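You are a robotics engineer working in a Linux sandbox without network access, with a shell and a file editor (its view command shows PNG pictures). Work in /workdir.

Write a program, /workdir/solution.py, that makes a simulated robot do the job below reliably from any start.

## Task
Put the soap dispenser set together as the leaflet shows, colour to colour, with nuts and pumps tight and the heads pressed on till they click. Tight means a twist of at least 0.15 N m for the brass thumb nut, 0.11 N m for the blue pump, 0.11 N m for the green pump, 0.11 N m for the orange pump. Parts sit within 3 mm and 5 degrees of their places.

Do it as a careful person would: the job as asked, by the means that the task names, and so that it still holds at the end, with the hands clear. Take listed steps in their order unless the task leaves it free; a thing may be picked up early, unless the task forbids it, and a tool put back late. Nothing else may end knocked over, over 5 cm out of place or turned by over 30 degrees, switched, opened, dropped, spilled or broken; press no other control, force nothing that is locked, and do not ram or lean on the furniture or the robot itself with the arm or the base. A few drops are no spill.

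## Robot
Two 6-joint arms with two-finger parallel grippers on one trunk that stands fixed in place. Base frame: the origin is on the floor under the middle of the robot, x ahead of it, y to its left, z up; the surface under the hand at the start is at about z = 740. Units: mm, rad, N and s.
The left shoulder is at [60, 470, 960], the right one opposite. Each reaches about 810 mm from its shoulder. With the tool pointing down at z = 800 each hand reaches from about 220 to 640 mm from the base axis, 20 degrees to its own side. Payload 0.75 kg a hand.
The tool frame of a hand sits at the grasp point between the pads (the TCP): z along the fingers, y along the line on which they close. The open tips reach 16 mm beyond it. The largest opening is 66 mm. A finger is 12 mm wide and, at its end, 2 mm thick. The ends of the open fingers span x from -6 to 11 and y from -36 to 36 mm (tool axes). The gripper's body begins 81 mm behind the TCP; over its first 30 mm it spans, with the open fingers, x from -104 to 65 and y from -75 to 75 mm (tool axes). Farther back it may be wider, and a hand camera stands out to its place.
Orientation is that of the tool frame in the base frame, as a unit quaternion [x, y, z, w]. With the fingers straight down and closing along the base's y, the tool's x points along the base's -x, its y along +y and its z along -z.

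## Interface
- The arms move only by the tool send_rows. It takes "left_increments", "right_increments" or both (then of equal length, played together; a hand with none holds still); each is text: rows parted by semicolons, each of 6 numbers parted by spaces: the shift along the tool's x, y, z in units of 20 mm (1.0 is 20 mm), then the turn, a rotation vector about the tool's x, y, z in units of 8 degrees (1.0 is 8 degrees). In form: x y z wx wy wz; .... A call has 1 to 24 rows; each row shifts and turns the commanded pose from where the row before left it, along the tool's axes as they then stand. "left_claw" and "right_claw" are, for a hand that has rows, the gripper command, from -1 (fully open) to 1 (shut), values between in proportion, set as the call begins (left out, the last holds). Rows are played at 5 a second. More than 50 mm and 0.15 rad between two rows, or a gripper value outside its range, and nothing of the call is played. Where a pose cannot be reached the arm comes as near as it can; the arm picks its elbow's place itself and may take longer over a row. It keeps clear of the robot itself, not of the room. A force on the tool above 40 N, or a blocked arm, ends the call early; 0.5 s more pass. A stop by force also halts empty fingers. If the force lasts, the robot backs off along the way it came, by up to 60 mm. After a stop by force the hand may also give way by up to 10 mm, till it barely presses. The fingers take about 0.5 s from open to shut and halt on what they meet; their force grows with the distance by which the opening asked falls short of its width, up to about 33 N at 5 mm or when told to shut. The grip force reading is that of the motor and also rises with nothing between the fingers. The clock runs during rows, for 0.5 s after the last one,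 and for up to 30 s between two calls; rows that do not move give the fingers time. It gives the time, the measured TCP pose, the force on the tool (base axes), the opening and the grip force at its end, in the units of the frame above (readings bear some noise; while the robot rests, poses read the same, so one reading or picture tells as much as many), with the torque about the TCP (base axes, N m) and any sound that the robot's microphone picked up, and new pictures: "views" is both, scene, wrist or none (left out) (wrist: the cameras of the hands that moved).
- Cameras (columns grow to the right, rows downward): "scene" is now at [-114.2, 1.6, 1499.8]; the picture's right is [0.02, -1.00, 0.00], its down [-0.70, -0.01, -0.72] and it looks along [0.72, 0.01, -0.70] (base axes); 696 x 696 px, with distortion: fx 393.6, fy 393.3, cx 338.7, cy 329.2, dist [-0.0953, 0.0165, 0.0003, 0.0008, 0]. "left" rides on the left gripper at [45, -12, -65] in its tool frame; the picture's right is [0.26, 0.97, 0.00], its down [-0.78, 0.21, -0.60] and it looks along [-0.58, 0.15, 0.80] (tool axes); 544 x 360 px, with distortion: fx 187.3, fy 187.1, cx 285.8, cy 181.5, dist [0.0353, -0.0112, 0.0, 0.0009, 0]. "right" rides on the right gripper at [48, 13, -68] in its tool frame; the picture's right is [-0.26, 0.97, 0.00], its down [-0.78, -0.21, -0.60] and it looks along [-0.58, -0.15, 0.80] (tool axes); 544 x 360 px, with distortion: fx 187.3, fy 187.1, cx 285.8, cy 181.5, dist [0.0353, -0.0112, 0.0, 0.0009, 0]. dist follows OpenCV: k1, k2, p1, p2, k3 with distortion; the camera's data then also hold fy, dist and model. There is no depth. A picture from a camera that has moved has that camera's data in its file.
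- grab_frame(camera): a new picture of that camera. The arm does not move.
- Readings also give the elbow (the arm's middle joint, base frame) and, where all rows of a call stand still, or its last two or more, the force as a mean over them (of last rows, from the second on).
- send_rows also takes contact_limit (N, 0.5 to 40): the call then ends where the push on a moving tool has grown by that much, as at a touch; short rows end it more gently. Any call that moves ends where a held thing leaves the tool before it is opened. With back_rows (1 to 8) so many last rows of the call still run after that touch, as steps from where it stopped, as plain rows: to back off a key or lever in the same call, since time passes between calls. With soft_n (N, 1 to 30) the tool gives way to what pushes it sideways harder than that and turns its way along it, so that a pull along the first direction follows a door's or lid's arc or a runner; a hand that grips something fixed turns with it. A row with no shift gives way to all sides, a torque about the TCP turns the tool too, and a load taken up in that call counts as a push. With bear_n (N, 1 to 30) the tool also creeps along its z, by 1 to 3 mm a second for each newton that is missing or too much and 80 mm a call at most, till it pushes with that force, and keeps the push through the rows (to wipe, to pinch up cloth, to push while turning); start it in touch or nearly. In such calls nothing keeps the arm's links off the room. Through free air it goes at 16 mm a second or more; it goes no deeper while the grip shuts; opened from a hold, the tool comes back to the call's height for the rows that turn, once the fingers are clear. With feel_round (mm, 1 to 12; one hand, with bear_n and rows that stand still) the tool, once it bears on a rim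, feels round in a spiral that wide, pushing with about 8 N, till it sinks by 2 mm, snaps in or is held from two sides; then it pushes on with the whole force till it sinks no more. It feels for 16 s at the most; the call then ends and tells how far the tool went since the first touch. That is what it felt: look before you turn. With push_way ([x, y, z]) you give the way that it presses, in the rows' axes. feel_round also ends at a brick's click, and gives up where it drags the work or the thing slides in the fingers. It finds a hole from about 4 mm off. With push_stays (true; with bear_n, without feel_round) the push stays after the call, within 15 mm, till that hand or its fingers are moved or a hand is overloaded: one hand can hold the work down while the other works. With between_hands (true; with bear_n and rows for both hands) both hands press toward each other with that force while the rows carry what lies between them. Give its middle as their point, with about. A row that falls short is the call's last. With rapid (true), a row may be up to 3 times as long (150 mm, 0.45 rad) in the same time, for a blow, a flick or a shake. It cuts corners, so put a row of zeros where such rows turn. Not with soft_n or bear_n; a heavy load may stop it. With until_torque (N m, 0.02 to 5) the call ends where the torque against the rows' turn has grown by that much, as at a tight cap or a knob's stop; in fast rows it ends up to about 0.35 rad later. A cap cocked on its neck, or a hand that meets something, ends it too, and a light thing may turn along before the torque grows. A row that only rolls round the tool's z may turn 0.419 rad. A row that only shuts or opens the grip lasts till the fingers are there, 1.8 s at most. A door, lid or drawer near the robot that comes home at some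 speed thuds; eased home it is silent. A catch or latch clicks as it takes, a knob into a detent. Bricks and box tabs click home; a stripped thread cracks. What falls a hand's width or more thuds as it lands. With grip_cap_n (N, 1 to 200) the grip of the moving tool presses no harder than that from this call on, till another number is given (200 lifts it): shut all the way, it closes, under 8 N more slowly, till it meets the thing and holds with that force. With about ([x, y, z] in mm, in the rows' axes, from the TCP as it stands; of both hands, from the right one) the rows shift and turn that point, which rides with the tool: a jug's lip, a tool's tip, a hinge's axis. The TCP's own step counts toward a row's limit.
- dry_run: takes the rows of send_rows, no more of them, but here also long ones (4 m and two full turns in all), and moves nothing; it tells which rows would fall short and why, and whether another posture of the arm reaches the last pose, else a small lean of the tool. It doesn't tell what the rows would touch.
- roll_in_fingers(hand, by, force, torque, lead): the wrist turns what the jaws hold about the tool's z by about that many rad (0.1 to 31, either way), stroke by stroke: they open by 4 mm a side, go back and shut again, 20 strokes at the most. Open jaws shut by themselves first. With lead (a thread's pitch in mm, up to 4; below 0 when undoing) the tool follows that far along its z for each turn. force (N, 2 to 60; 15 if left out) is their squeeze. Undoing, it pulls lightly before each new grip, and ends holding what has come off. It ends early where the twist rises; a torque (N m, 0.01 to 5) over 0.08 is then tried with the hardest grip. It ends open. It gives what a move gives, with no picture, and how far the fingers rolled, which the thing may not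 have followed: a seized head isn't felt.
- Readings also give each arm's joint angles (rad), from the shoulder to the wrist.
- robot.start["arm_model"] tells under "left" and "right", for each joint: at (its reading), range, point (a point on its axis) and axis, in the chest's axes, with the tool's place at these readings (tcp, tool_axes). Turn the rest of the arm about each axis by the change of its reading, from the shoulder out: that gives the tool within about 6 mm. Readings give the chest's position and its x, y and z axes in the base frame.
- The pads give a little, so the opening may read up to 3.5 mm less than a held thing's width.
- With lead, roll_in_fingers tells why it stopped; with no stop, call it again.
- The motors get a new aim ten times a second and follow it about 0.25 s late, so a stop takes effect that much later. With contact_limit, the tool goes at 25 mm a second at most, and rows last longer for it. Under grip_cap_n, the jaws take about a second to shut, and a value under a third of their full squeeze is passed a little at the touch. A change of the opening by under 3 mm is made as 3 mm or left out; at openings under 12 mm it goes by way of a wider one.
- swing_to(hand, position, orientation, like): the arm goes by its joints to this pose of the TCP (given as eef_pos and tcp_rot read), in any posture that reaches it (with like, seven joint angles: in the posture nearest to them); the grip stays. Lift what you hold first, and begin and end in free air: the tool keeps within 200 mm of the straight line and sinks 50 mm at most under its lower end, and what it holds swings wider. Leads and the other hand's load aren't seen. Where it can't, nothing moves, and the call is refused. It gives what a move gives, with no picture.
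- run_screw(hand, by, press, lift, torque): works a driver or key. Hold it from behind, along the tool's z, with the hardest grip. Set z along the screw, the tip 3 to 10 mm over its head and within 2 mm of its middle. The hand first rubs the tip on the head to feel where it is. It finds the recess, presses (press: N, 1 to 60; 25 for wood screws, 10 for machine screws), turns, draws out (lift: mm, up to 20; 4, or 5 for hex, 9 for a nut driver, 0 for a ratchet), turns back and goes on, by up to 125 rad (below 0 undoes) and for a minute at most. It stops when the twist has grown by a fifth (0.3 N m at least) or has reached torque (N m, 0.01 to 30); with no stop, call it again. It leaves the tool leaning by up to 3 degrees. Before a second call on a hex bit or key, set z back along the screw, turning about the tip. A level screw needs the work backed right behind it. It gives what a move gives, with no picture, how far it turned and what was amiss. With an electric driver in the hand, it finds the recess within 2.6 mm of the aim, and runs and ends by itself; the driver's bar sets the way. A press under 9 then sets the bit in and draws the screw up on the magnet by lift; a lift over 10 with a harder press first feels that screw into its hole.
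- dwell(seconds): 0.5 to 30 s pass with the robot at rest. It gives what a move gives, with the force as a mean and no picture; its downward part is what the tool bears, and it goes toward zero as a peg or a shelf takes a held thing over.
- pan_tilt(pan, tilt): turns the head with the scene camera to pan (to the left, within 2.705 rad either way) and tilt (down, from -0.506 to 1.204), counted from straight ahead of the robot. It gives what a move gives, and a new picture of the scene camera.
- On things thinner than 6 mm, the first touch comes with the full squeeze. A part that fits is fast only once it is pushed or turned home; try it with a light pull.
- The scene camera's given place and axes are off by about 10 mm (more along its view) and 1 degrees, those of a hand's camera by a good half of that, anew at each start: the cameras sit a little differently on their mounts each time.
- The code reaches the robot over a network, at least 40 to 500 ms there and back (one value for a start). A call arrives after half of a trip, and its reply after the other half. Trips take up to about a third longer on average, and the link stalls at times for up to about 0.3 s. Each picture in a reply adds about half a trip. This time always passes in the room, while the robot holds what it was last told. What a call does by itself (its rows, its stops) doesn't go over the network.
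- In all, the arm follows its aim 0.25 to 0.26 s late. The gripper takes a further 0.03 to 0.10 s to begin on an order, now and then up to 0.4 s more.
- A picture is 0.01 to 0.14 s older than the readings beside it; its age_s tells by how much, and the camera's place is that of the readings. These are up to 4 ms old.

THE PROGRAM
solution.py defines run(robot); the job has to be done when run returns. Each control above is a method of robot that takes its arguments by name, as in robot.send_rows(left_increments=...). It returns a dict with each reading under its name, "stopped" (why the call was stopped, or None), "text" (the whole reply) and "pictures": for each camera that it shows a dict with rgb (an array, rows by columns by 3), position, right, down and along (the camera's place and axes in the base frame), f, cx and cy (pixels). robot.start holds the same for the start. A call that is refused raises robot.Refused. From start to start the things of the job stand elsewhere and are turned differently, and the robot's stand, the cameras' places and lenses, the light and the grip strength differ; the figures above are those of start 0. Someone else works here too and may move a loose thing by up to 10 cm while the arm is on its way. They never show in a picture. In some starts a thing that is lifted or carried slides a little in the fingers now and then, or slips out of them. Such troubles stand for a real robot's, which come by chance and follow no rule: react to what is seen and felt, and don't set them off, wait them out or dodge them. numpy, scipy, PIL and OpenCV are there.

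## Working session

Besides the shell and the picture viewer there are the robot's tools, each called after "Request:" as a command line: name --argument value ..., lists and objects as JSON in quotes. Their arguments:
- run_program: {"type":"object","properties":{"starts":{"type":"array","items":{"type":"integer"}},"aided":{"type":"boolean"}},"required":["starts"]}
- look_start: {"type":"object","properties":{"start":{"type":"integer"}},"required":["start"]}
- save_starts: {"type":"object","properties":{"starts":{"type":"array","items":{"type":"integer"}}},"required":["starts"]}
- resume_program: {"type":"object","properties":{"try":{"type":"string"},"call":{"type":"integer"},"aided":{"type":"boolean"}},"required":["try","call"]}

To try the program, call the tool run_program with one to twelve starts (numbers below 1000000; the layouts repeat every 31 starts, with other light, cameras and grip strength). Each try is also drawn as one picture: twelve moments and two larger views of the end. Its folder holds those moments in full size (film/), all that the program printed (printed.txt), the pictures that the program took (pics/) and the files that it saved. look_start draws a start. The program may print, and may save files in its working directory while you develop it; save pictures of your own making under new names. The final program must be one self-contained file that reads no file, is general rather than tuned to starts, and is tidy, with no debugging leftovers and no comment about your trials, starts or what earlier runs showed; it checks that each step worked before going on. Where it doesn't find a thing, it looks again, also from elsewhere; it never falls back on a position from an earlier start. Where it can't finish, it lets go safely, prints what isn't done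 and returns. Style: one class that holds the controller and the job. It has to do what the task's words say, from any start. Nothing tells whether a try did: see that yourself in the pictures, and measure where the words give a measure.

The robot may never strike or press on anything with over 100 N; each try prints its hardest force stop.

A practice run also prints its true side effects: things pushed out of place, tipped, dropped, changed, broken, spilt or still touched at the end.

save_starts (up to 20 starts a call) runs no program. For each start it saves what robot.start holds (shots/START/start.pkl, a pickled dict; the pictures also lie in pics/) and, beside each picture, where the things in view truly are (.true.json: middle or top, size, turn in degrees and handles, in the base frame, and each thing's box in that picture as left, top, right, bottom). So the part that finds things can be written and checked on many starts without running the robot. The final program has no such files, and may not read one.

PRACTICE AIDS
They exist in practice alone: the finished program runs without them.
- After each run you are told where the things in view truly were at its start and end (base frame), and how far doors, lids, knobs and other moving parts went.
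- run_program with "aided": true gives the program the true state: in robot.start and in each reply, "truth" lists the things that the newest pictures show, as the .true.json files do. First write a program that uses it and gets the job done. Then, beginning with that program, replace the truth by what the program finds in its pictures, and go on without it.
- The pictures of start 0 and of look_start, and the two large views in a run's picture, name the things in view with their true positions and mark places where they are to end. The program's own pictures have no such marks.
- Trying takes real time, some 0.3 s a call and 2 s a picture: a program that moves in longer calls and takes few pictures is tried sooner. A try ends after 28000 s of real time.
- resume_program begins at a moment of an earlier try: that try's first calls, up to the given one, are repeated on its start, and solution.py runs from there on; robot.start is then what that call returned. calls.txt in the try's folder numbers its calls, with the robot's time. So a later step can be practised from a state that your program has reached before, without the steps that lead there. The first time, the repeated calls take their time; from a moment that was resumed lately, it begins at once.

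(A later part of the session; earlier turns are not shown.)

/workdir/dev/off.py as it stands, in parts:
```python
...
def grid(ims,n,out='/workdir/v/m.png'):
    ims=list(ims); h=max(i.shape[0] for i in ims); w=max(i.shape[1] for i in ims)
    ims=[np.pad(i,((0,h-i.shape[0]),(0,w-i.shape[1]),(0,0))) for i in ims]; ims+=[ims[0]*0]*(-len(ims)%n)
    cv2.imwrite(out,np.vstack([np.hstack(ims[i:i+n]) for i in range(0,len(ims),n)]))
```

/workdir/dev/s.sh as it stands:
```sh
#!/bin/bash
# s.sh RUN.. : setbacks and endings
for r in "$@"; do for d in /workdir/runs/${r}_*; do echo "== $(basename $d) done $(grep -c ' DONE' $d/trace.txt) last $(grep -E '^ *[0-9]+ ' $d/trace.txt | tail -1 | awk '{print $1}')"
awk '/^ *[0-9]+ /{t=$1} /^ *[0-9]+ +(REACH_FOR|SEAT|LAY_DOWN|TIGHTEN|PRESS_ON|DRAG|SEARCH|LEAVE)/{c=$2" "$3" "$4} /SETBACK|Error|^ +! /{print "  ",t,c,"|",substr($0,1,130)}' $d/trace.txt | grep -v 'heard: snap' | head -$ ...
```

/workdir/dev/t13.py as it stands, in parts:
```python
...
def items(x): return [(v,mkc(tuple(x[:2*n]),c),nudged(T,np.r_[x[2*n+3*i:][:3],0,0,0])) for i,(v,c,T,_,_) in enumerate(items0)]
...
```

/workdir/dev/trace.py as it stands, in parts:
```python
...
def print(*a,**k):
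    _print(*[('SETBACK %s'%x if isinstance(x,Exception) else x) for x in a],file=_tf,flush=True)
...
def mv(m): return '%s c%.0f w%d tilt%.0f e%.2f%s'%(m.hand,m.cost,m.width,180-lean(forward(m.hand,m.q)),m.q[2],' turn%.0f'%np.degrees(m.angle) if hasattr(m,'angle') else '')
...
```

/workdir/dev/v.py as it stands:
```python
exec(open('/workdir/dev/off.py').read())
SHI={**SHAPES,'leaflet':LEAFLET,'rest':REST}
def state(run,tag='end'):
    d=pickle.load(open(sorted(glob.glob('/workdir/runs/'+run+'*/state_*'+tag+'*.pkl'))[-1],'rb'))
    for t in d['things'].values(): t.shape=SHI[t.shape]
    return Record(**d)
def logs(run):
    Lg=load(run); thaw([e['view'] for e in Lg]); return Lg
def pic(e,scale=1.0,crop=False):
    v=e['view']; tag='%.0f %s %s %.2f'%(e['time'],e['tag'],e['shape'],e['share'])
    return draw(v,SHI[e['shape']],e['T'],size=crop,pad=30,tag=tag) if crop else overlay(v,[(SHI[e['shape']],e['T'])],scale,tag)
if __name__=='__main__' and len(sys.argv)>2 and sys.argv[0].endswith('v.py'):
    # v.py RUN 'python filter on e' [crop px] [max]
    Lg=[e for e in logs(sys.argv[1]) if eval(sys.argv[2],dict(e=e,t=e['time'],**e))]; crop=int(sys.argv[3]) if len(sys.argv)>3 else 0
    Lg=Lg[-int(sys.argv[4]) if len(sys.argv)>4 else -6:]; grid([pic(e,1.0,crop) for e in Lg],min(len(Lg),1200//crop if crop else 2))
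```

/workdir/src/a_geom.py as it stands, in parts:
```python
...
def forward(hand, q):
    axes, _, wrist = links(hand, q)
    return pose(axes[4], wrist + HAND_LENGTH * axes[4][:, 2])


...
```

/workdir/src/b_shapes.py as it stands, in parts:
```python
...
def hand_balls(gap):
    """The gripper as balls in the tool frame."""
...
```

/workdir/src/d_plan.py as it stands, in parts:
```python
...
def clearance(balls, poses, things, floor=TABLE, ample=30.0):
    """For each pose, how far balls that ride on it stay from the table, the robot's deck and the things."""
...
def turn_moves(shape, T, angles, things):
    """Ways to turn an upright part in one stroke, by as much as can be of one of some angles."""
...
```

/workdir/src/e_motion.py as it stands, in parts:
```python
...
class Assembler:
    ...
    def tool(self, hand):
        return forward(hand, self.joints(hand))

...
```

```bash
cd /workdir; N=12 dev/s.sh 047
```

```text
== 047_start0 done 3 last 483
   268 REACH_FOR orange bottle | SETBACK the right arm has no free way
   419 SEAT neck bar | SETBACK the stand isn't where it was
   483 SEAT neck bar | ValueError: not enough values to unpack (expected 4, got 0)
== 047_start12 done 5 last 2445
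   370 REACH_FOR neck bar | SETBACK the left arm stopped: stopped in row 6 (left hand): the held thing left the tool; the commanded pose is now the measured o
   1241 REACH_FOR right nut | SETBACK the stand isn't where it was
   1330 REACH_FOR right nut | SETBACK the right nut doesn't get tight
   1838 REACH_FOR right nut | SETBACK the stand isn't where it was
   2118 REACH_FOR right nut | SETBACK the right nut doesn't get tight
   2441 REACH_FOR right nut | SETBACK the right arm can't follow its way
   2442 REACH_FOR right nut | SETBACK the right arm can't follow its way
   2444 REACH_FOR right nut | SETBACK the right arm can't follow its way
   2445 REACH_FOR right nut | SETBACK the right arm can't follow its way
   2445 REACH_FOR right nut | RuntimeError: that went wrong too often
== 047_start2 done 3 last 1189
   401 SEAT blue bottle | SETBACK the stand isn't where it was
   514 SEAT neck bar | SETBACK the stand isn't where it was
   576 SEAT neck bar | SETBACK the stand isn't where it was
   643 SEAT neck bar | SETBACK the left arm stopped: stopped in row 23 (left hand): the held thing left the tool; the commanded pose is now the measured 
   780 REACH_FOR orange pump | SETBACK the orange pump isn't where it was
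   900 REACH_FOR blue pump | SETBACK the blue pump isn't in the fingers
   981 REACH_FOR blue pump | SETBACK the blue pump isn't in the fingers
   1182 LAY_DOWN right c8 | SETBACK the neck bar can't be got at
   1189 LAY_DOWN right c8 | SETBACK the neck bar can't be got at
   1189 LAY_DOWN right c8 | RuntimeError: that went wrong too often
== 047_start3 done 4 last 1601
   399 SEAT neck bar | SETBACK the stand isn't where it was
   456 SEAT neck bar | SETBACK the stand isn't where it was
   518 SEAT neck bar | SETBACK the stand isn't where it was
   686 LAY_DOWN left c7 | SETBACK the neck bar can't be brought to its place
   803 LAY_DOWN left c8 | SETBACK the neck bar can't be brought to its place
   1149 REACH_FOR left nut | SETBACK the left arm stopped: stopped in row 5 (left hand): the held thing left the tool; the commanded pose is now the measured o
   1187 REACH_FOR left nut | SETBACK the left arm stopped: stopped in row 16 (left hand): the held thing left the tool; the commanded pose is now the measured 
   1219 REACH_FOR left nut | SETBACK the left arm stopped: stopped in row 4 (left hand): the held thing left the tool; the commanded pose is now the measured o
   1262 LEAVE left left | SETBACK the left nut doesn't seem to sit right
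   1450 REACH_FOR left nut | SETBACK the left arm stopped: stopped in row 20 (left hand): the held thing left the tool; the commanded pose is now the measured 
   1480 REACH_FOR left nut | SETBACK the left arm stopped: stopped in row 2 (left hand): the held thing left the tool; the commanded pose is now the measured o
   1518 REACH_FOR left nut | SETBACK the left arm stopped: stopped in row 3 (left hand): the held thing left the tool; the commanded pose is now the measured o
== 047_start4 done 3 last 1365
   530 SEAT neck bar | SETBACK the stand isn't where it was
   568 SEAT neck bar | SETBACK the stand isn't where it was
   710 SEAT neck bar | SETBACK the stand isn't where it was
   995 LAY_DOWN left c7 | SETBACK the neck bar can't be brought to its place
   1146 LAY_DOWN left c7 | SETBACK the neck bar can't be brought to its place
   1298 LAY_DOWN left c7 | SETBACK the neck bar can't be brought to its place
   1330 SEAT neck bar | SETBACK the stand isn't where it was
   1365 SEAT neck bar | SETBACK the stand isn't where it was
   1365 SEAT neck bar | RuntimeError: that went wrong too often
== 047_start6 done 3 last 865
   382 SEAT neck bar | SETBACK the stand isn't where it was
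   445 SEAT neck bar | SETBACK the stand isn't where it was
   451 SEARCH stand  | SETBACK the right arm stopped: stopped (right hand): the force on the tool passed its limit at 40 N (the readings are from after t
   630 LAY_DOWN left c7 | SETBACK the neck bar can't be brought to its place
   659 SEAT neck bar | SETBACK the stand isn't where it was
   729 SEAT neck bar | SETBACK the stand isn't where it was
   795 SEAT neck bar | SETBACK the stand isn't where it was
   865 SEAT neck bar | SETBACK the stand isn't where it was
   865 SEAT neck bar | RuntimeError: that went wrong too often
== 047_start7 done 5 last 1450
   808 REACH_FOR left nut | SETBACK the left arm stopped: stopped in row 7 (left hand): the held thing left the tool; the commanded pose is now the measured o
   1101 REACH_FOR left nut | SETBACK the left arm stopped: stopped in row 5 (left hand): the held thing left the tool; the commanded pose is now the measured o
   1189 SEAT right nut | SETBACK the stand isn't where it was
   1243 SEAT right nut | SETBACK the left arm can't swing: it found no way there; nothing moved
   1259 SEAT right nut | SETBACK the left arm can't swing: it found no way there; nothing moved
   1446 LAY_DOWN left c8 | SETBACK the right nut can't be brought to its place
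   1446 LAY_DOWN left c8 | SETBACK the left arm can't follow its way
   1448 LAY_DOWN left c8 | SETBACK the left arm can't follow its way
   1449 LAY_DOWN left c8 | SETBACK the left arm can't follow its way
   1450 LAY_DOWN left c8 | SETBACK the left arm can't follow its way
   1450 LAY_DOWN left c8 | RuntimeError: that went wrong too often
== 047_start9 done 4 last 755
   306 LEAVE left green | SETBACK the green bottle doesn't seem to sit right
   722 REACH_FOR left nut | SETBACK the left arm stopped: stopped in row 6 (left hand): the held thing left the tool; the commanded pose is now the measured o
   738 TIGHTEN left nut | SETBACK no hand can turn the left nut
   743 TIGHTEN left nut | SETBACK no hand can turn the left nut
   748 TIGHTEN left nut | SETBACK no hand can turn the left nut
   752 TIGHTEN left nut | SETBACK no hand can turn the left nut
   752 TIGHTEN left nut | SETBACK the left arm can't follow its way
   754 TIGHTEN left nut | SETBACK the left arm can't follow its way
   755 TIGHTEN left nut | SETBACK the left arm can't follow its way
   755 TIGHTEN left nut | RuntimeError: that went wrong too often
```

```bash
cd /workdir && python dev/v.py 047_start6 'shape=="stand" and t>370' 0 4; grep -n -B12 -A3 "stand isn't" runs/047_start6/trace.txt | cut -c1-140 | head -24
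```

```text
45- 359   refit stand 0.63/-0.2 d [ 0.2  0.1 -0.1] err [ 1.7  7.2 -1. ] l0/0
46- 359   refit blue bottle 0.72/-0.0 d [ 0.8 -1.   3. ] err [1.1 7.6 2.2] l1/0
47- 359 DONE blue bottle [ 0. -1. 70.] yaw 0.0 tilt 0 stand [468.0, 0.0] -90.0 real 443
48- 359 REACH_FOR neck bar left c3 w42 tilt30 e1.91
49- 365  refit neck bar 0.87/0.0 d [-0.2 -0.   0.3] err [1.7 6.6 0.8] l0/0
50- 368  refit neck bar 0.86/0.1 d [ 0.1 -0.3 -0.4] err [1.8 6.4 0.4] l0/0
51- 368  refit rest 0.43/-0.2 d [-0.1 -3.9  0.2] err [2.1 2.2 0.2] l0/0
52- 373 grip 0.68/-0.1 gap 41.3 d [ 0.1 -0.2  0.3] [ 1. -0. -0.] err [0.9 6.3 0.1] l1/0
53- 376 grip 0.57/0.7 gap 41.3 d [-0.2  0.3  0.1] [-1. -1.  0.] err [2.  6.4 0.3] l1/0
54- 376 SEAT neck bar left c1 w42 tilt29 e1.03
55- 382  grip 0.84/0.0 gap 41.3 d [ 0.2 -0.3 -0. ] [ 1.  1. -0.] err [2.1 7.3 0.4] l1/1
56- 382  refit stand 0.00/0.0 d [0. 0. 0.] err [ 1.7  7.2 -1. ] l0/0
57:SETBACK the stand isn't where it was
58- 382 RECOVER
59- 385  SEARCH stand
60- 394   grip 0.65/0.2 gap 41.3 d [-0.1  0.1  0.1] [ 0.  0. -0.] err [ 2.4  7.4 -0.7] l59/59
61- 400   grip 0.61/-0.0 gap 41.3 d [ 0.1 -0.  -0.1] [ 0. -0. -0.] err [ 1.6  6.8 -0.5] l59/59
62- 402   grip 0.59/0.2 gap 41.3 d [0.  0.  0.1] [-0. -0.  0.] err [ 1.9  6.9 -0.6] l58/59
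63- 411   grip 0.67/-0.0 gap 41.3 d [ 0.1 -0.  -0.1] [-0.  0.  0.] err [1.9 6.1 0.9] l29/29
64- 414   grip 0.54/-0.1 gap 41.3 d [ 0.1 -0.  -0.1] [-0.  0. -0.] err [1.8 6.1 1.1] l30/29
65- 440 SEAT neck bar left c4 w42 tilt29 e1.05
66- 445  grip 0.89/0.0 gap 41.3 d [-0.1 -0.   0.2] [ 0. -0.  0.] err [ 2.1  7.9 -0.2] l1/1
67- 445  refit stand 0.00/0.0 d [0. 0. 0.] err [ 2.2  6.2 -1.1] l0/0
68:SETBACK the stand isn't where it was
```

View /workdir/v/m.png

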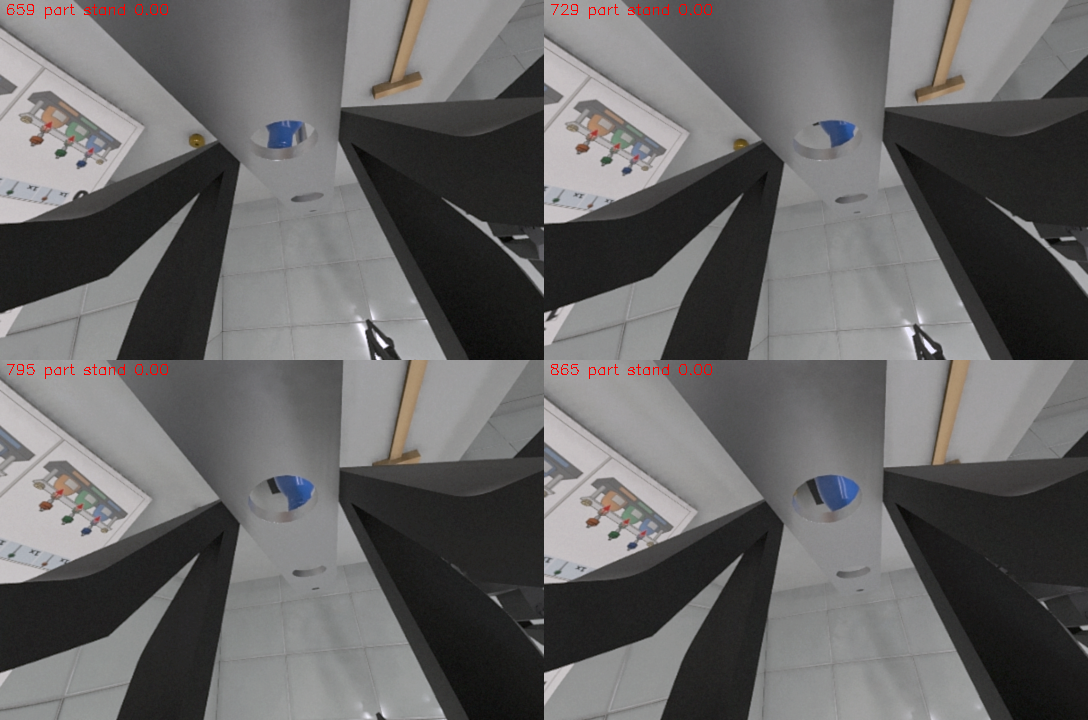

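```bash
cd /workdir && sed -n '/TIGHTEN left nut/,$p' runs/047_start9/trace.txt | cut -c1-150 | head -16; echo; sed -n '/TIGHTEN left nut/,$p' runs/047_start7/trace.txt | cut -c1-150 | grep -v refit | head -24; echo;  sed -n '/TIGHTEN left nut/,$p' runs/047_start3/trace.txt | cut -c1-150 | grep -v refit | head -24; echo;  sed -n '/TIGHTEN left nut/,$p' runs/047_start12/trace.txt | cut -c1-150 | grep -v 'refit.* 0\.[6-9]' | head -40
```

```text
 465 TIGHTEN left nut
 465  REACH_FOR left nut left c3 w24 tilt0 e1.58 turn-189
 470   refit stand 0.84/-0.0 d [-0.2  2.  -0.1] err [ 0.6 -0.8 -0.2] l0/0
 470   refit left nut 0.83/0.2 d [-0.8 -1.   0.9] err [ 1.5 -0.3 -1.3] l0/0
 472   refit stand 0.91/-0.1 d [-0.1  0.2 -0. ] err [ 0.5 -0.6 -0.2] l0/0
 472   refit left nut 0.91/0.2 d [ 0.1 -0.1  0.1] err [ 1.4 -0.2 -1.2] l0/0
 722  turn -73/-189 0.07 gap 19.5/3 [ -0.5   0.  122. ] yaw 118.0 tilt 2 stand [414.0, 51.0] -89.0 
SETBACK the left arm stopped: stopped in row 6 (left hand): the held thing left the tool; the commanded pose is now the measured one
 733 RECOVER
 738 TIGHTEN left nut
SETBACK no hand can turn the left nut
 738 RECOVER
 743 TIGHTEN left nut
SETBACK no hand can turn the left nut
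 743 RECOVER
 748 TIGHTEN left nut

 516 TIGHTEN left nut
 516  REACH_FOR left nut left c2 w24 tilt1 e1.39 turn-189
 790  turn -170/-189 0.07 gap 23.9/5 [  0.5   0.  122. ] yaw 116.0 tilt 0 stand [466.0, 51.0] -89.0 
 808  turn -46/-46 0.2 gap 23.6/16 [  1.5  -0.  122. ] yaw 109.0 tilt 0 stand [466.0, 51.0] -89.0 
SETBACK the left arm stopped: stopped in row 7 (left hand): the held thing left the tool; the commanded pose is now the measured one
 842 RECOVER
 847 TIGHTEN left nut
 847  REACH_FOR left nut left c3 w24 tilt1 e1.41 turn-189
 864  turn -35/-189 0.07 gap 25.1/8 [  1.5  -0.  122. ] yaw 109.0 tilt 0 stand [466.0, 51.0] -89.0 
 877  turn -26/-46 0.2 gap 23.6/16 [  1.5  -0.  122. ] yaw 107.0 tilt 0 stand [466.0, 51.0] -89.0 
 891  turn -28/-46 0.2 gap 23.6/16 [  0.5   0.  122. ] yaw 107.0 tilt 0 stand [467.0, 51.0] -89.0 
 906  turn -35/-46 0.2 gap 24.2/17 [  0.5   0.  122. ] yaw 106.0 tilt 0 stand [467.0, 51.0] -89.0 
 920  turn -28/-46 0.2 gap 23.6/17 [ -2.   0. 122.] yaw 107.0 tilt 0 stand [467.0, 51.0] -90.0 
 937  turn -36/-46 0.2 gap 24.2/18 [ -1.   0. 122.] yaw 107.0 tilt 0 stand [467.0, 51.0] -90.0 
 950  turn -28/-46 0.2 gap 23.6/16 [ -1.   0. 122.] yaw 106.0 tilt 0 stand [467.0, 51.0] -90.0 
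 965  turn -31/-46 0.2 gap 23.6/16 [ -1.   0. 122.] yaw 106.0 tilt 0 stand [467.0, 51.0] -90.0 
 980  turn -32/-46 0.2 gap 23.6/18 [ -1.   0. 122.] yaw 106.0 tilt 0 stand [467.0, 51.0] -90.0 
 994  turn -30/-46 0.2 gap 23.6/16 [ -1.   0. 122.] yaw 105.0 tilt 0 stand [467.0, 51.0] -90.0 
1008  turn -30/-46 0.2 gap 23.6/17 [ -1.   0. 122.] yaw 105.0 tilt 0 stand [467.0, 51.0] -90.0 
1023  turn -31/-46 0.2 gap 23.6/17 [ -1.   0. 122.] yaw 105.0 tilt 0 stand [467.0, 51.0] -90.0 
1039  turn -41/-46 0.2 gap 24.2/19 [ -1.   0. 122.] yaw 104.0 tilt 0 stand [467.0, 51.0] -90.0 
1054  turn -31/-46 0.2 gap 23.6/16 [ -1.   0. 122.] yaw 104.0 tilt 0 stand [467.0, 51.0] -90.0 
1069  turn -35/-46 0.2 gap 23.9/17 [ -1.   0. 122.] yaw 103.0 tilt 0 stand [467.0, 50.0] -90.0 
1085  turn -33/-46 0.2 gap 23.6/17 [  0.   0. 122.] yaw 103.0 tilt 0 stand [467.0, 50.0] -90.0 

 891 TIGHTEN left nut
 891  REACH_FOR left nut left c3 w24 tilt1 e1.10 turn-189
1137  turn -12/-189 0.07 gap 24.4/5 [  1.   0. 122.] yaw 49.0 tilt 0 stand [468.0, 1.0] -90.0 
1149  turn -46/-46 0.2 gap 0.0/2 [  1.   0. 122.] yaw 49.0 tilt 0 stand [468.0, 1.0] -90.0 
SETBACK the left arm stopped: stopped in row 5 (left hand): the held thing left the tool; the commanded pose is now the measured one
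1158 RECOVER
1162 TIGHTEN left nut
1162  REACH_FOR left nut left c4 w24 tilt1 e1.12 turn-189
1175  turn -1/-189 0.07 gap 25.2/9 [  1.   0. 122.] yaw 49.0 tilt 0 stand [468.0, 1.0] -90.0 
1177  turn 1/1  gap 36.1/0 [  1.   0. 122.] yaw 49.0 tilt 0 stand [468.0, 1.0] -90.0 
1187  turn -40/-46 0.2 gap 23.5/16 [  1.   0. 122.] yaw 47.0 tilt 0 stand [468.0, 1.0] -90.0 
SETBACK the left arm stopped: stopped in row 16 (left hand): the held thing left the tool; the commanded pose is now the measured one
1199 RECOVER
1203 TIGHTEN left nut
1203  REACH_FOR left nut left c4 w24 tilt1 e1.14 turn-189
1217  turn -10/-189 0.07 gap 24.0/5 [  1.   0. 122.] yaw 46.0 tilt 0 stand [468.0, 1.0] -90.0 
1219  turn 10/10  gap 36.0/0 [  1.   0. 122.] yaw 46.0 tilt 0 stand [468.0, 1.0] -90.0 
SETBACK the left arm stopped: stopped in row 4 (left hand): the held thing left the tool; the commanded pose is now the measured one
1224 RECOVER
1229 TIGHTEN left nut
1229  REACH_FOR left nut left c4 w24 tilt1 e1.11 turn-189
1242  turn -1/-189 0.07 gap 24.2/8 [  1.   0. 122.] yaw 46.0 tilt 0 stand [468.0, 1.0] -90.0 
1244  turn 1/1  gap 36.1/0 [  1.   0. 122.] yaw 46.0 tilt 0 stand [468.0, 1.0] -90.0 
1250  turn -7/-46 0.2 gap 23.9/17 [  1.   0. 122.] yaw 46.0 tilt 0 stand [468.0, 1.0] -90.0 

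 493 TIGHTEN left nut
 493  REACH_FOR left nut left c3 w24 tilt1 e1.51 turn-189
 740  turn -184/-189 0.07 gap 24.6/9 [  0.5   0.  122. ] yaw 109.0 tilt 0 stand [466.0, 101.0] -89.0 
 759  turn -46/-46 0.2 gap 23.4/16 [  1.5  -0.  122. ] yaw 104.0 tilt 0 stand [466.0, 101.0] -89.0 
 771  turn -57/-189 0.07 gap 24.6/7 [ -1.   0. 122.] yaw 105.0 tilt 0 stand [467.0, 101.0] -90.0 
 781  turn -4/-46 0.2 gap 23.8/16 [ -1.   0. 122.] yaw 104.0 tilt 0 stand [467.0, 101.0] -90.0 
 783  turn 4/4  gap 35.5/0 [ -1.   0. 122.] yaw 104.0 tilt 0 stand [467.0, 101.0] -90.0 
 789  turn -4/-46 0.2 gap 23.4/17 [ -1.   0. 122.] yaw 104.0 tilt 0 stand [467.0, 101.0] -90.0 
 790  LEAVE left left nut
 794 DONE left nut [ -1.   0. 122.] yaw 104.0 tilt 0 stand [467.0, 101.0] -90.0 real 923
 794 REACH_FOR right nut right c3 w24 tilt15 e1.24
 807  refit rest 0.00/0.0 d [0. 0. 0.] err [-3.9 -4.6 -0.2] l0/0
 811 grip 0.75/0.2 gap 25.0 d [-0.4 -0.2 -0.6] [-0.  1.  0.] err [-4.7 -4.3 -0.4] l1/1
 816 grip 0.72/0.4 gap 25.0 d [ 0.5  0.1 -0.9] [-0.  1.  0.] err [-6.6 -3.2  1.1] l2/1
 816 SEAT right nut right c1 w24 tilt17 e1.13
 819  grip 0.69/0.1 gap 25.0 d [-0.7 -0.2  1.2] [ 0.  0. -0.] err [-4.6 -4.4  0. ] l1/3
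 821  grip 0.79/0.2 gap 25.0 d [ 0.2  0.1 -0.2] [-0.  0.  0.] err [-5.6 -5.  -0.2] l0/2
 825  peck [1.4 0.4 5.6]
 829  peck [0.3 0.3 1. ]
 832  LEAVE right right nut
 837 TIGHTEN right nut
 837  REACH_FOR right nut right c6 w24 tilt20 e0.61 turn-170
1082  turn -22/-170 0.07 gap 23.8/9 [  0.   0. 122.] yaw 18.0 tilt 0 stand [466.0, 101.0] -90.0 
1095  turn -46/-46 0.2 gap 0.0/8 [  0.   0. 122.] yaw 18.0 tilt 0 stand [466.0, 101.0] -90.0 
1241  refit stand 0.28/-0.4 d [0. 0. 0.] err [-4.  -3.1 -0.3] l0/0
SETBACK the stand isn't where it was
1241 RECOVER
1244  SEARCH stand
1289 TIGHTEN right nut
1289  REACH_FOR right nut right c7 w24 tilt5 e0.66 turn-170
1296   refit stand 0.59/-0.0 d [0.6 1.3 0.5] err [-2.9 -2.9 -0.3] l0/0
1306  turn -4/-170 0.07 gap 24.2/5 [  1.   0. 122.] yaw 18.0 tilt 0 stand [466.0, 101.0] -90.0 
1308  turn 4/4  gap 35.9/0 [  1.   0. 122.] yaw 18.0 tilt 0 stand [466.0, 101.0] -90.0 
1314  turn -5/-46 0.2 gap 23.4/16 [  0.   0. 122.] yaw 16.0 tilt 0 stand [467.0, 101.0] -90.0 
1316  turn 5/5  gap 35.5/0 [  0.   0. 122.] yaw 16.0 tilt 0 stand [467.0, 101.0] -90.0 
1330  turn -46/-46 0.2 gap 0.0/13 [  0.   0. 122.] yaw 16.0 tilt 0 stand [467.0, 101.0] -90.0 
SETBACK the right nut doesn't get tight
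1827 RECOVER
1830 TIGHTEN right nut
1830  REACH_FOR right nut right c8 w24 tilt25 e0.96 turn-151
```

```bash
cd /workdir && awk '$1>=575 && $1<=800 || /SETB/' runs/047_start2/trace.txt | cut -c1-130 | grep -v 'refit.* 0\.00' | sed -n 4,30p; echo; awk '$1>=350 && $1<=440' runs/047_start12/trace.txt | cut -c1-130 | grep -v 'refit.* 0\.00' | tail -16; cat > dev/t26.py <<'EOF'
exec(open('/workdir/dev/v.py').read())
s=state('047_start9','end'); name='left nut'; th=s.things[name]; print(th.T.round(3), s.things['stand'].T.round(3))
ob=[t for k,t in s.things.items() if k!=name]; mv=sorted(turn_moves(th.shape,th.T,[-3.3],ob),key=lambda m:m.cost); print(len(mv))
m=mv[0]; tool=forward(m.hand,m.q); print(clearance(hand_balls(m.opening),tool[None],ob),clearance(hand_balls(m.opening),tool[None],[th]))
EOF
python dev/t26.py
```

```text
SETBACK the stand isn't where it was
 576 RECOVER
 583  SEARCH stand
 592   grip 0.81/0.1 gap 41.4 d [ 0.2 -0.  -0.2] [ 0.  0. -0.] err [-1.7  1.1 -0.9] l33/33
 595   grip 0.72/0.2 gap 41.4 d [-0.1  0.   0.2] [-0. -0.  0.] err [-0.9  0.3 -1.6] l48/47
 600   grip 0.75/0.1 gap 41.4 d [-0.  0. -0.] [ 0.  0. -0.] err [-1.6  0.2 -1.2] l48/47
 608   grip 0.86/0.1 gap 41.4 d [-0. -0.  0.] [-0. -0.  0.] err [-1.   0.  -0.6] l3/3
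 611   grip 0.66/0.2 gap 41.4 d [ 0. -0.  0.] [-0. -0.  0.] err [-1.4  0.1 -1.4] l3/2
 634 SEAT neck bar left c7 w42 tilt18 e1.08
 640  grip 0.42/0.1 gap 42.6 d [-0.4  0.1 -0.4] [ 0.  3. -2.] err [-0.7 -1.2 -0.9] l3/16
 640  refit stand 0.68/0.1 d [-0.8  2.2 -0.2] err [-1.5  3.6 -0.4] l0/0
 643  grip 0.48/0.9 gap 42.7 d [ 2.1  0.2 -2.2] [-7. -2.  0.] err [-1.1  1.2  0. ] l7/15
 643  refit stand 0.68/-1.2 d [-1.   1.2 -0.2] err [-2.5  4.7 -0.6] l0/0
SETBACK the left arm stopped: stopped in row 23 (left hand): the held thing left the tool; the commanded pose is now the measured 
 650 RECOVER
 662  SEARCH neck bar
 708   refit stand 0.84/0.1 d [ 1.7 -3.9 -0.9] err [-0.9  0.9 -1.5] l0/0
 708   refit neck bar 0.17/0.1 d [0. 0. 0.] err [-67.5  -7.3 106.7] l0/180
 708   refit neck bar 0.28/-0.2 d [0. 0. 0.] err [-54.7  -1.  116.6] l2/180
 708 MAKE_WAY neck bar
 708  REACH_FOR right nut left c10 w24 tilt55 e1.08
 727   refit right nut 0.75/0.2 d [-1.4  1.6  0.4] err [-2.4  2.9 -0.3] l0/0
 730   refit right nut 0.77/0.4 d [ 0.3 -0.8 -0.6] err [-2.1  2.  -0.9] l0/0
 736  grip 0.53/0.3 gap 23.2 d [-0.2 -0.9  0.1] [ 1. -1. -1.] err [-3.   1.5 -1.7] l1/0
 742  grip 0.49/0.2 gap 23.2 d [-0.2 -0.1  0.2] [ 0.  2. -0.] err [-2.7  1.6 -0.9] l2/0
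 742  LAY_DOWN left c8 w24 tilt56 e1.20
 747   grip 0.52/0.3 gap 23.2 d [ 0.   0.  -0.1] [-0. -2.  0.] err [-1.6  2.  -1.4] l3/2

 357   refit blue bottle 0.88/0.5 d [ 0.5 -0.9 -1.1] err [-4.2 -5.5 -0.9] l0/0
 357 DONE blue bottle [ 1.  0. 70.] yaw 178.0 tilt 0 stand [468.0, 100.0] -90.0 real 451
 357 REACH_FOR neck bar left c3 w42 tilt9 e1.96
 363  refit neck bar 0.97/0.1 d [ 0.  -0.6 -0.7] err [-4.1 -4.1 -1.7] l0/0
 365  refit neck bar 0.98/0.1 d [0.1 0.1 0.5] err [-4.1 -4.  -1.2] l0/0
 365  refit rest 0.50/-0.6 d [-0.1 -2.1  0.9] err [-4.3 -5.5 -0. ] l0/0
 370 grip 0.95/0.1 gap 41.3 d [-0.1 -0.1 -0.1] [ 0.  0. -0.] err [-3.9 -4.5 -1.1] l0/0
 372 RECOVER
 380  SEARCH neck bar
 417 REACH_FOR neck bar left c3 w42 tilt18 e2.05
 428  refit neck bar 0.97/0.1 d [ 0.4 -0.3 -0.6] err [-3.7 -4.5 -1.5] l0/0
 430  refit neck bar 0.98/0.1 d [-0.   0.1  0.4] err [-3.8 -4.4 -1.1] l0/0
 430  refit rest 0.53/-0.6 d [ 0.4 -0.1 -0.1] err [-3.9 -5.6 -0.2] l0/0
 435 grip 0.92/0.1 gap 41.3 d [-0.8 -0.1  0.1] [0. 0. 0.] err [-4.  -4.3 -1. ] l1/0
 439 grip 0.71/0.2 gap 41.3 d [-0.2  0.1  0.3] [-0. -0.  0.] err [-4.2 -4.6 -1.6] l1/0
 439 SEAT neck bar left c1 w42 tilt18 e1.28
[[  0.54   0.84  -0.01 416.17]
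 [ -0.84   0.54   0.   194.01]
 [  0.     0.01   1.   853.04]
 [  0.     0.     0.     1.  ]] [[  1.    -0.01  -0.   417.53]
 [  0.01   1.     0.    50.33]
 [  0.    -0.     1.   740.04]
 [  0.     0.     0.     1.  ]]
0Traceback (most recent call last):
  File "/workdir/dev/t26.py", line 4, in <module>
    m=mv[0]; tool=forward(m.hand,m.q); print(clearance(hand_balls(m.opening),tool[None],ob),clearance(hand_balls(m.opening),tool[None],[th]))
      ~~^^^
IndexError: list index out of range
```

```bash
cd /workdir && grep -B4 -A6 "seem to sit" runs/047_start9/trace.txt | cut -c1-130; echo; grep -B22 -A2 "no free way" runs/047_start0/trace.txt | cut -c1-130; echo; grep -B4 -A2 "passed its limit" runs/047_start6/trace.txt | cut -c1-260|tail -8; echo; awk '$1>=1180 && $1<=1300 || /SETB/' runs/047_start7/trace.txt | cut -c1-130 | sed -n 3,26p
```

```text
 298  peck [-0.4 -1.1  5.5]
 302  LEAVE left green bottle
 306   refit stand 0.90/0.1 d [-0.  -0.1  0.2] err [ 0.4  0.6 -0.2] l0/0
 306   refit green bottle 0.70/-0.4 d [-0.3 -1.8  4. ] err [0.6 1.2 4.1] l1/0
SETBACK the green bottle doesn't seem to sit right
 306 RECOVER
 310  SEARCH green bottle
 347   refit stand 0.77/-0.1 d [ 0.6 -1.2  0.1] err [ 0.9 -0.6 -0.1] l0/0
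 347   refit green bottle 0.83/0.1 d [-2.2 -0.8 -1.2] err [ 0.5 -0.4 -1.1] l1/0
 347 DONE green bottle [-1. -1. 70.] yaw 2.0 tilt 0 stand [418.0, 50.0] -90.0 real 445
 347 REACH_FOR blue bottle left c1 w22 tilt10 e2.80

 210 MAKE_WAY orange pump
 210  DRAG pump holder right c2 w4 tilt50 e1.78
 210   REACH_FOR pump holder right c2 w4 tilt50 e1.78
 246    refit pump holder 0.61/-0.9 d [ 1.2 -0.3  0.5] err [ 0.1 -0.6  0.4] l0/0
 249    refit pump holder 0.61/-1.0 d [-0.   0.2  0. ] err [ 0.1 -0.4  0.4] l0/0
 249    refit green pump 0.79/-0.6 d [ 3.6 -0.8 -1.9] err [-1.2 -0.9  0.2] l89/88
 249    refit orange pump 0.77/-0.7 d [ 3.   1.4 -1. ] err [0.4 0.4 0.3] l88/88
 249    refit green head 0.00/0.0 d [0. 0. 0.] err [-2.4  0.3  1.1] l0/0
 255   grip 0.58/-0.0 gap 2.8 d [ 5.8  0.5 -1. ] [  2. -15.   0.] err [ 0.6 -0.5 -2.6] l15/0
 268   refit pump holder 0.43/-0.5 d [-6.8  1.8  1.3] err [ 6.3 -2.8  0. ] l0/0
 268 REACH_FOR orange bottle left c2 w22 tilt70 e1.00
SETBACK the right arm has no free way
 268 RECOVER
 275 REACH_FOR orange bottle left c2 w22 tilt50 e1.33

 445  refit stand 0.00/0.0 d [0. 0. 0.] err [ 2.2  6.2 -1.1] l0/0
SETBACK the stand isn't where it was
 445 RECOVER
 451  SEARCH stand
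SETBACK the right arm stopped: stopped (right hand): the force on the tool passed its limit at 40 N (the readings are from after the stop); the commanded pose is now the measured one
 453 RECOVER
 460  SEARCH stand

1186  grip 0.72/0.2 gap 24.2 d [ 0. -0.  0.] [ 0.  0. -0.] err [-5.4  1.   2.4] l0/1
1186  refit stand 0.45/-0.6 d [-0.3  0.6 -0.1] err [-6.5  0.9 -0.3] l0/0
1189  grip 0.71/0.3 gap 24.2 d [ 0.1 -0.  -0.1] [-0. -0.  0.] err [-5.9  0.7  2.2] l0/1
1189  refit stand 0.33/-0.6 d [0. 0. 0.] err [-6.5  0.9 -0.3] l0/0
SETBACK the stand isn't where it was
1189 RECOVER
1193  SEARCH stand
1197   grip 0.51/0.3 gap 24.2 d [ 0.2 -0.  -0.2] [ 0. -0.  0.] err [-5.   2.   2.6] l40/38
1200   grip 0.74/0.3 gap 24.2 d [-0.1 -0.   0.1] [-0.  0.  0.] err [-5.3  1.1  1.9] l40/38
1203   grip 0.67/0.3 gap 24.2 d [-0.1  0.   0.2] [ 0.  0. -0.] err [-4.7  0.6  0.5] l65/63
1210   grip 0.71/0.3 gap 24.2 d [ 0.   0.  -0.1] [-0. -0.  0.] err [-4.6  1.2  1.1] l74/74
1213   grip 0.76/0.2 gap 24.2 d [ 0.1 -0.   0.1] [ 0.  0. -0.] err [-4.9  0.4  1.9] l75/74
1243 SEAT right nut left c4 w24 tilt46 e1.09
SETBACK the left arm can't swing: it found no way there; nothing moved
1251 RECOVER
1259 SEAT right nut left c7 w24 tilt46 e1.09
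SETBACK the left arm can't swing: it found no way there; nothing moved
1259 RECOVER
1267 LAY_DOWN left c9 w24 tilt46 e1.12
1274  grip 0.77/0.2 gap 24.2 d [-0.1  0.1 -0.1] [-0. -1.  0.] err [-2.8  0.3 -1.4] l2/2
1285  refit right nut 0.80/-0.0 d [-2.6  3.   0.1] err [-2.6  1.   0.6] l0/0
1285 REACH_FOR right nut left c3 w24 tilt45 e1.20
1292  refit right nut 0.80/-0.0 d [-0.1  0.4  0.1] err [-2.6  1.4  0.7] l0/0
1295  refit right nut 0.85/0.2 d [-0.9 -0.9 -1.2] err [-3.5  0.5 -0.5] l0/0
```

```bash
cd /workdir && cat > dev/t27.py <<'EOF'
exec(open('/workdir/dev/v.py').read())
E=[e for r in ('047_start7','047_start12','047_start2') for e in logs(r) if e['shape']=='stand' and e['share']>0.05]
print([(round(e['time']),round(e['share'],2)) for e in E]); grid([pic(e) for e in E[:4]],2)
EOF
python dev/t27.py
```

```text
[(1189, np.float64(0.33)), (289, np.float64(0.31)), (886, np.float64(0.35)), (1241, np.float64(0.28)), (1838, np.float64(0.17)), (258, np.float64(0.37)), (401, np.float64(0.32))]
```

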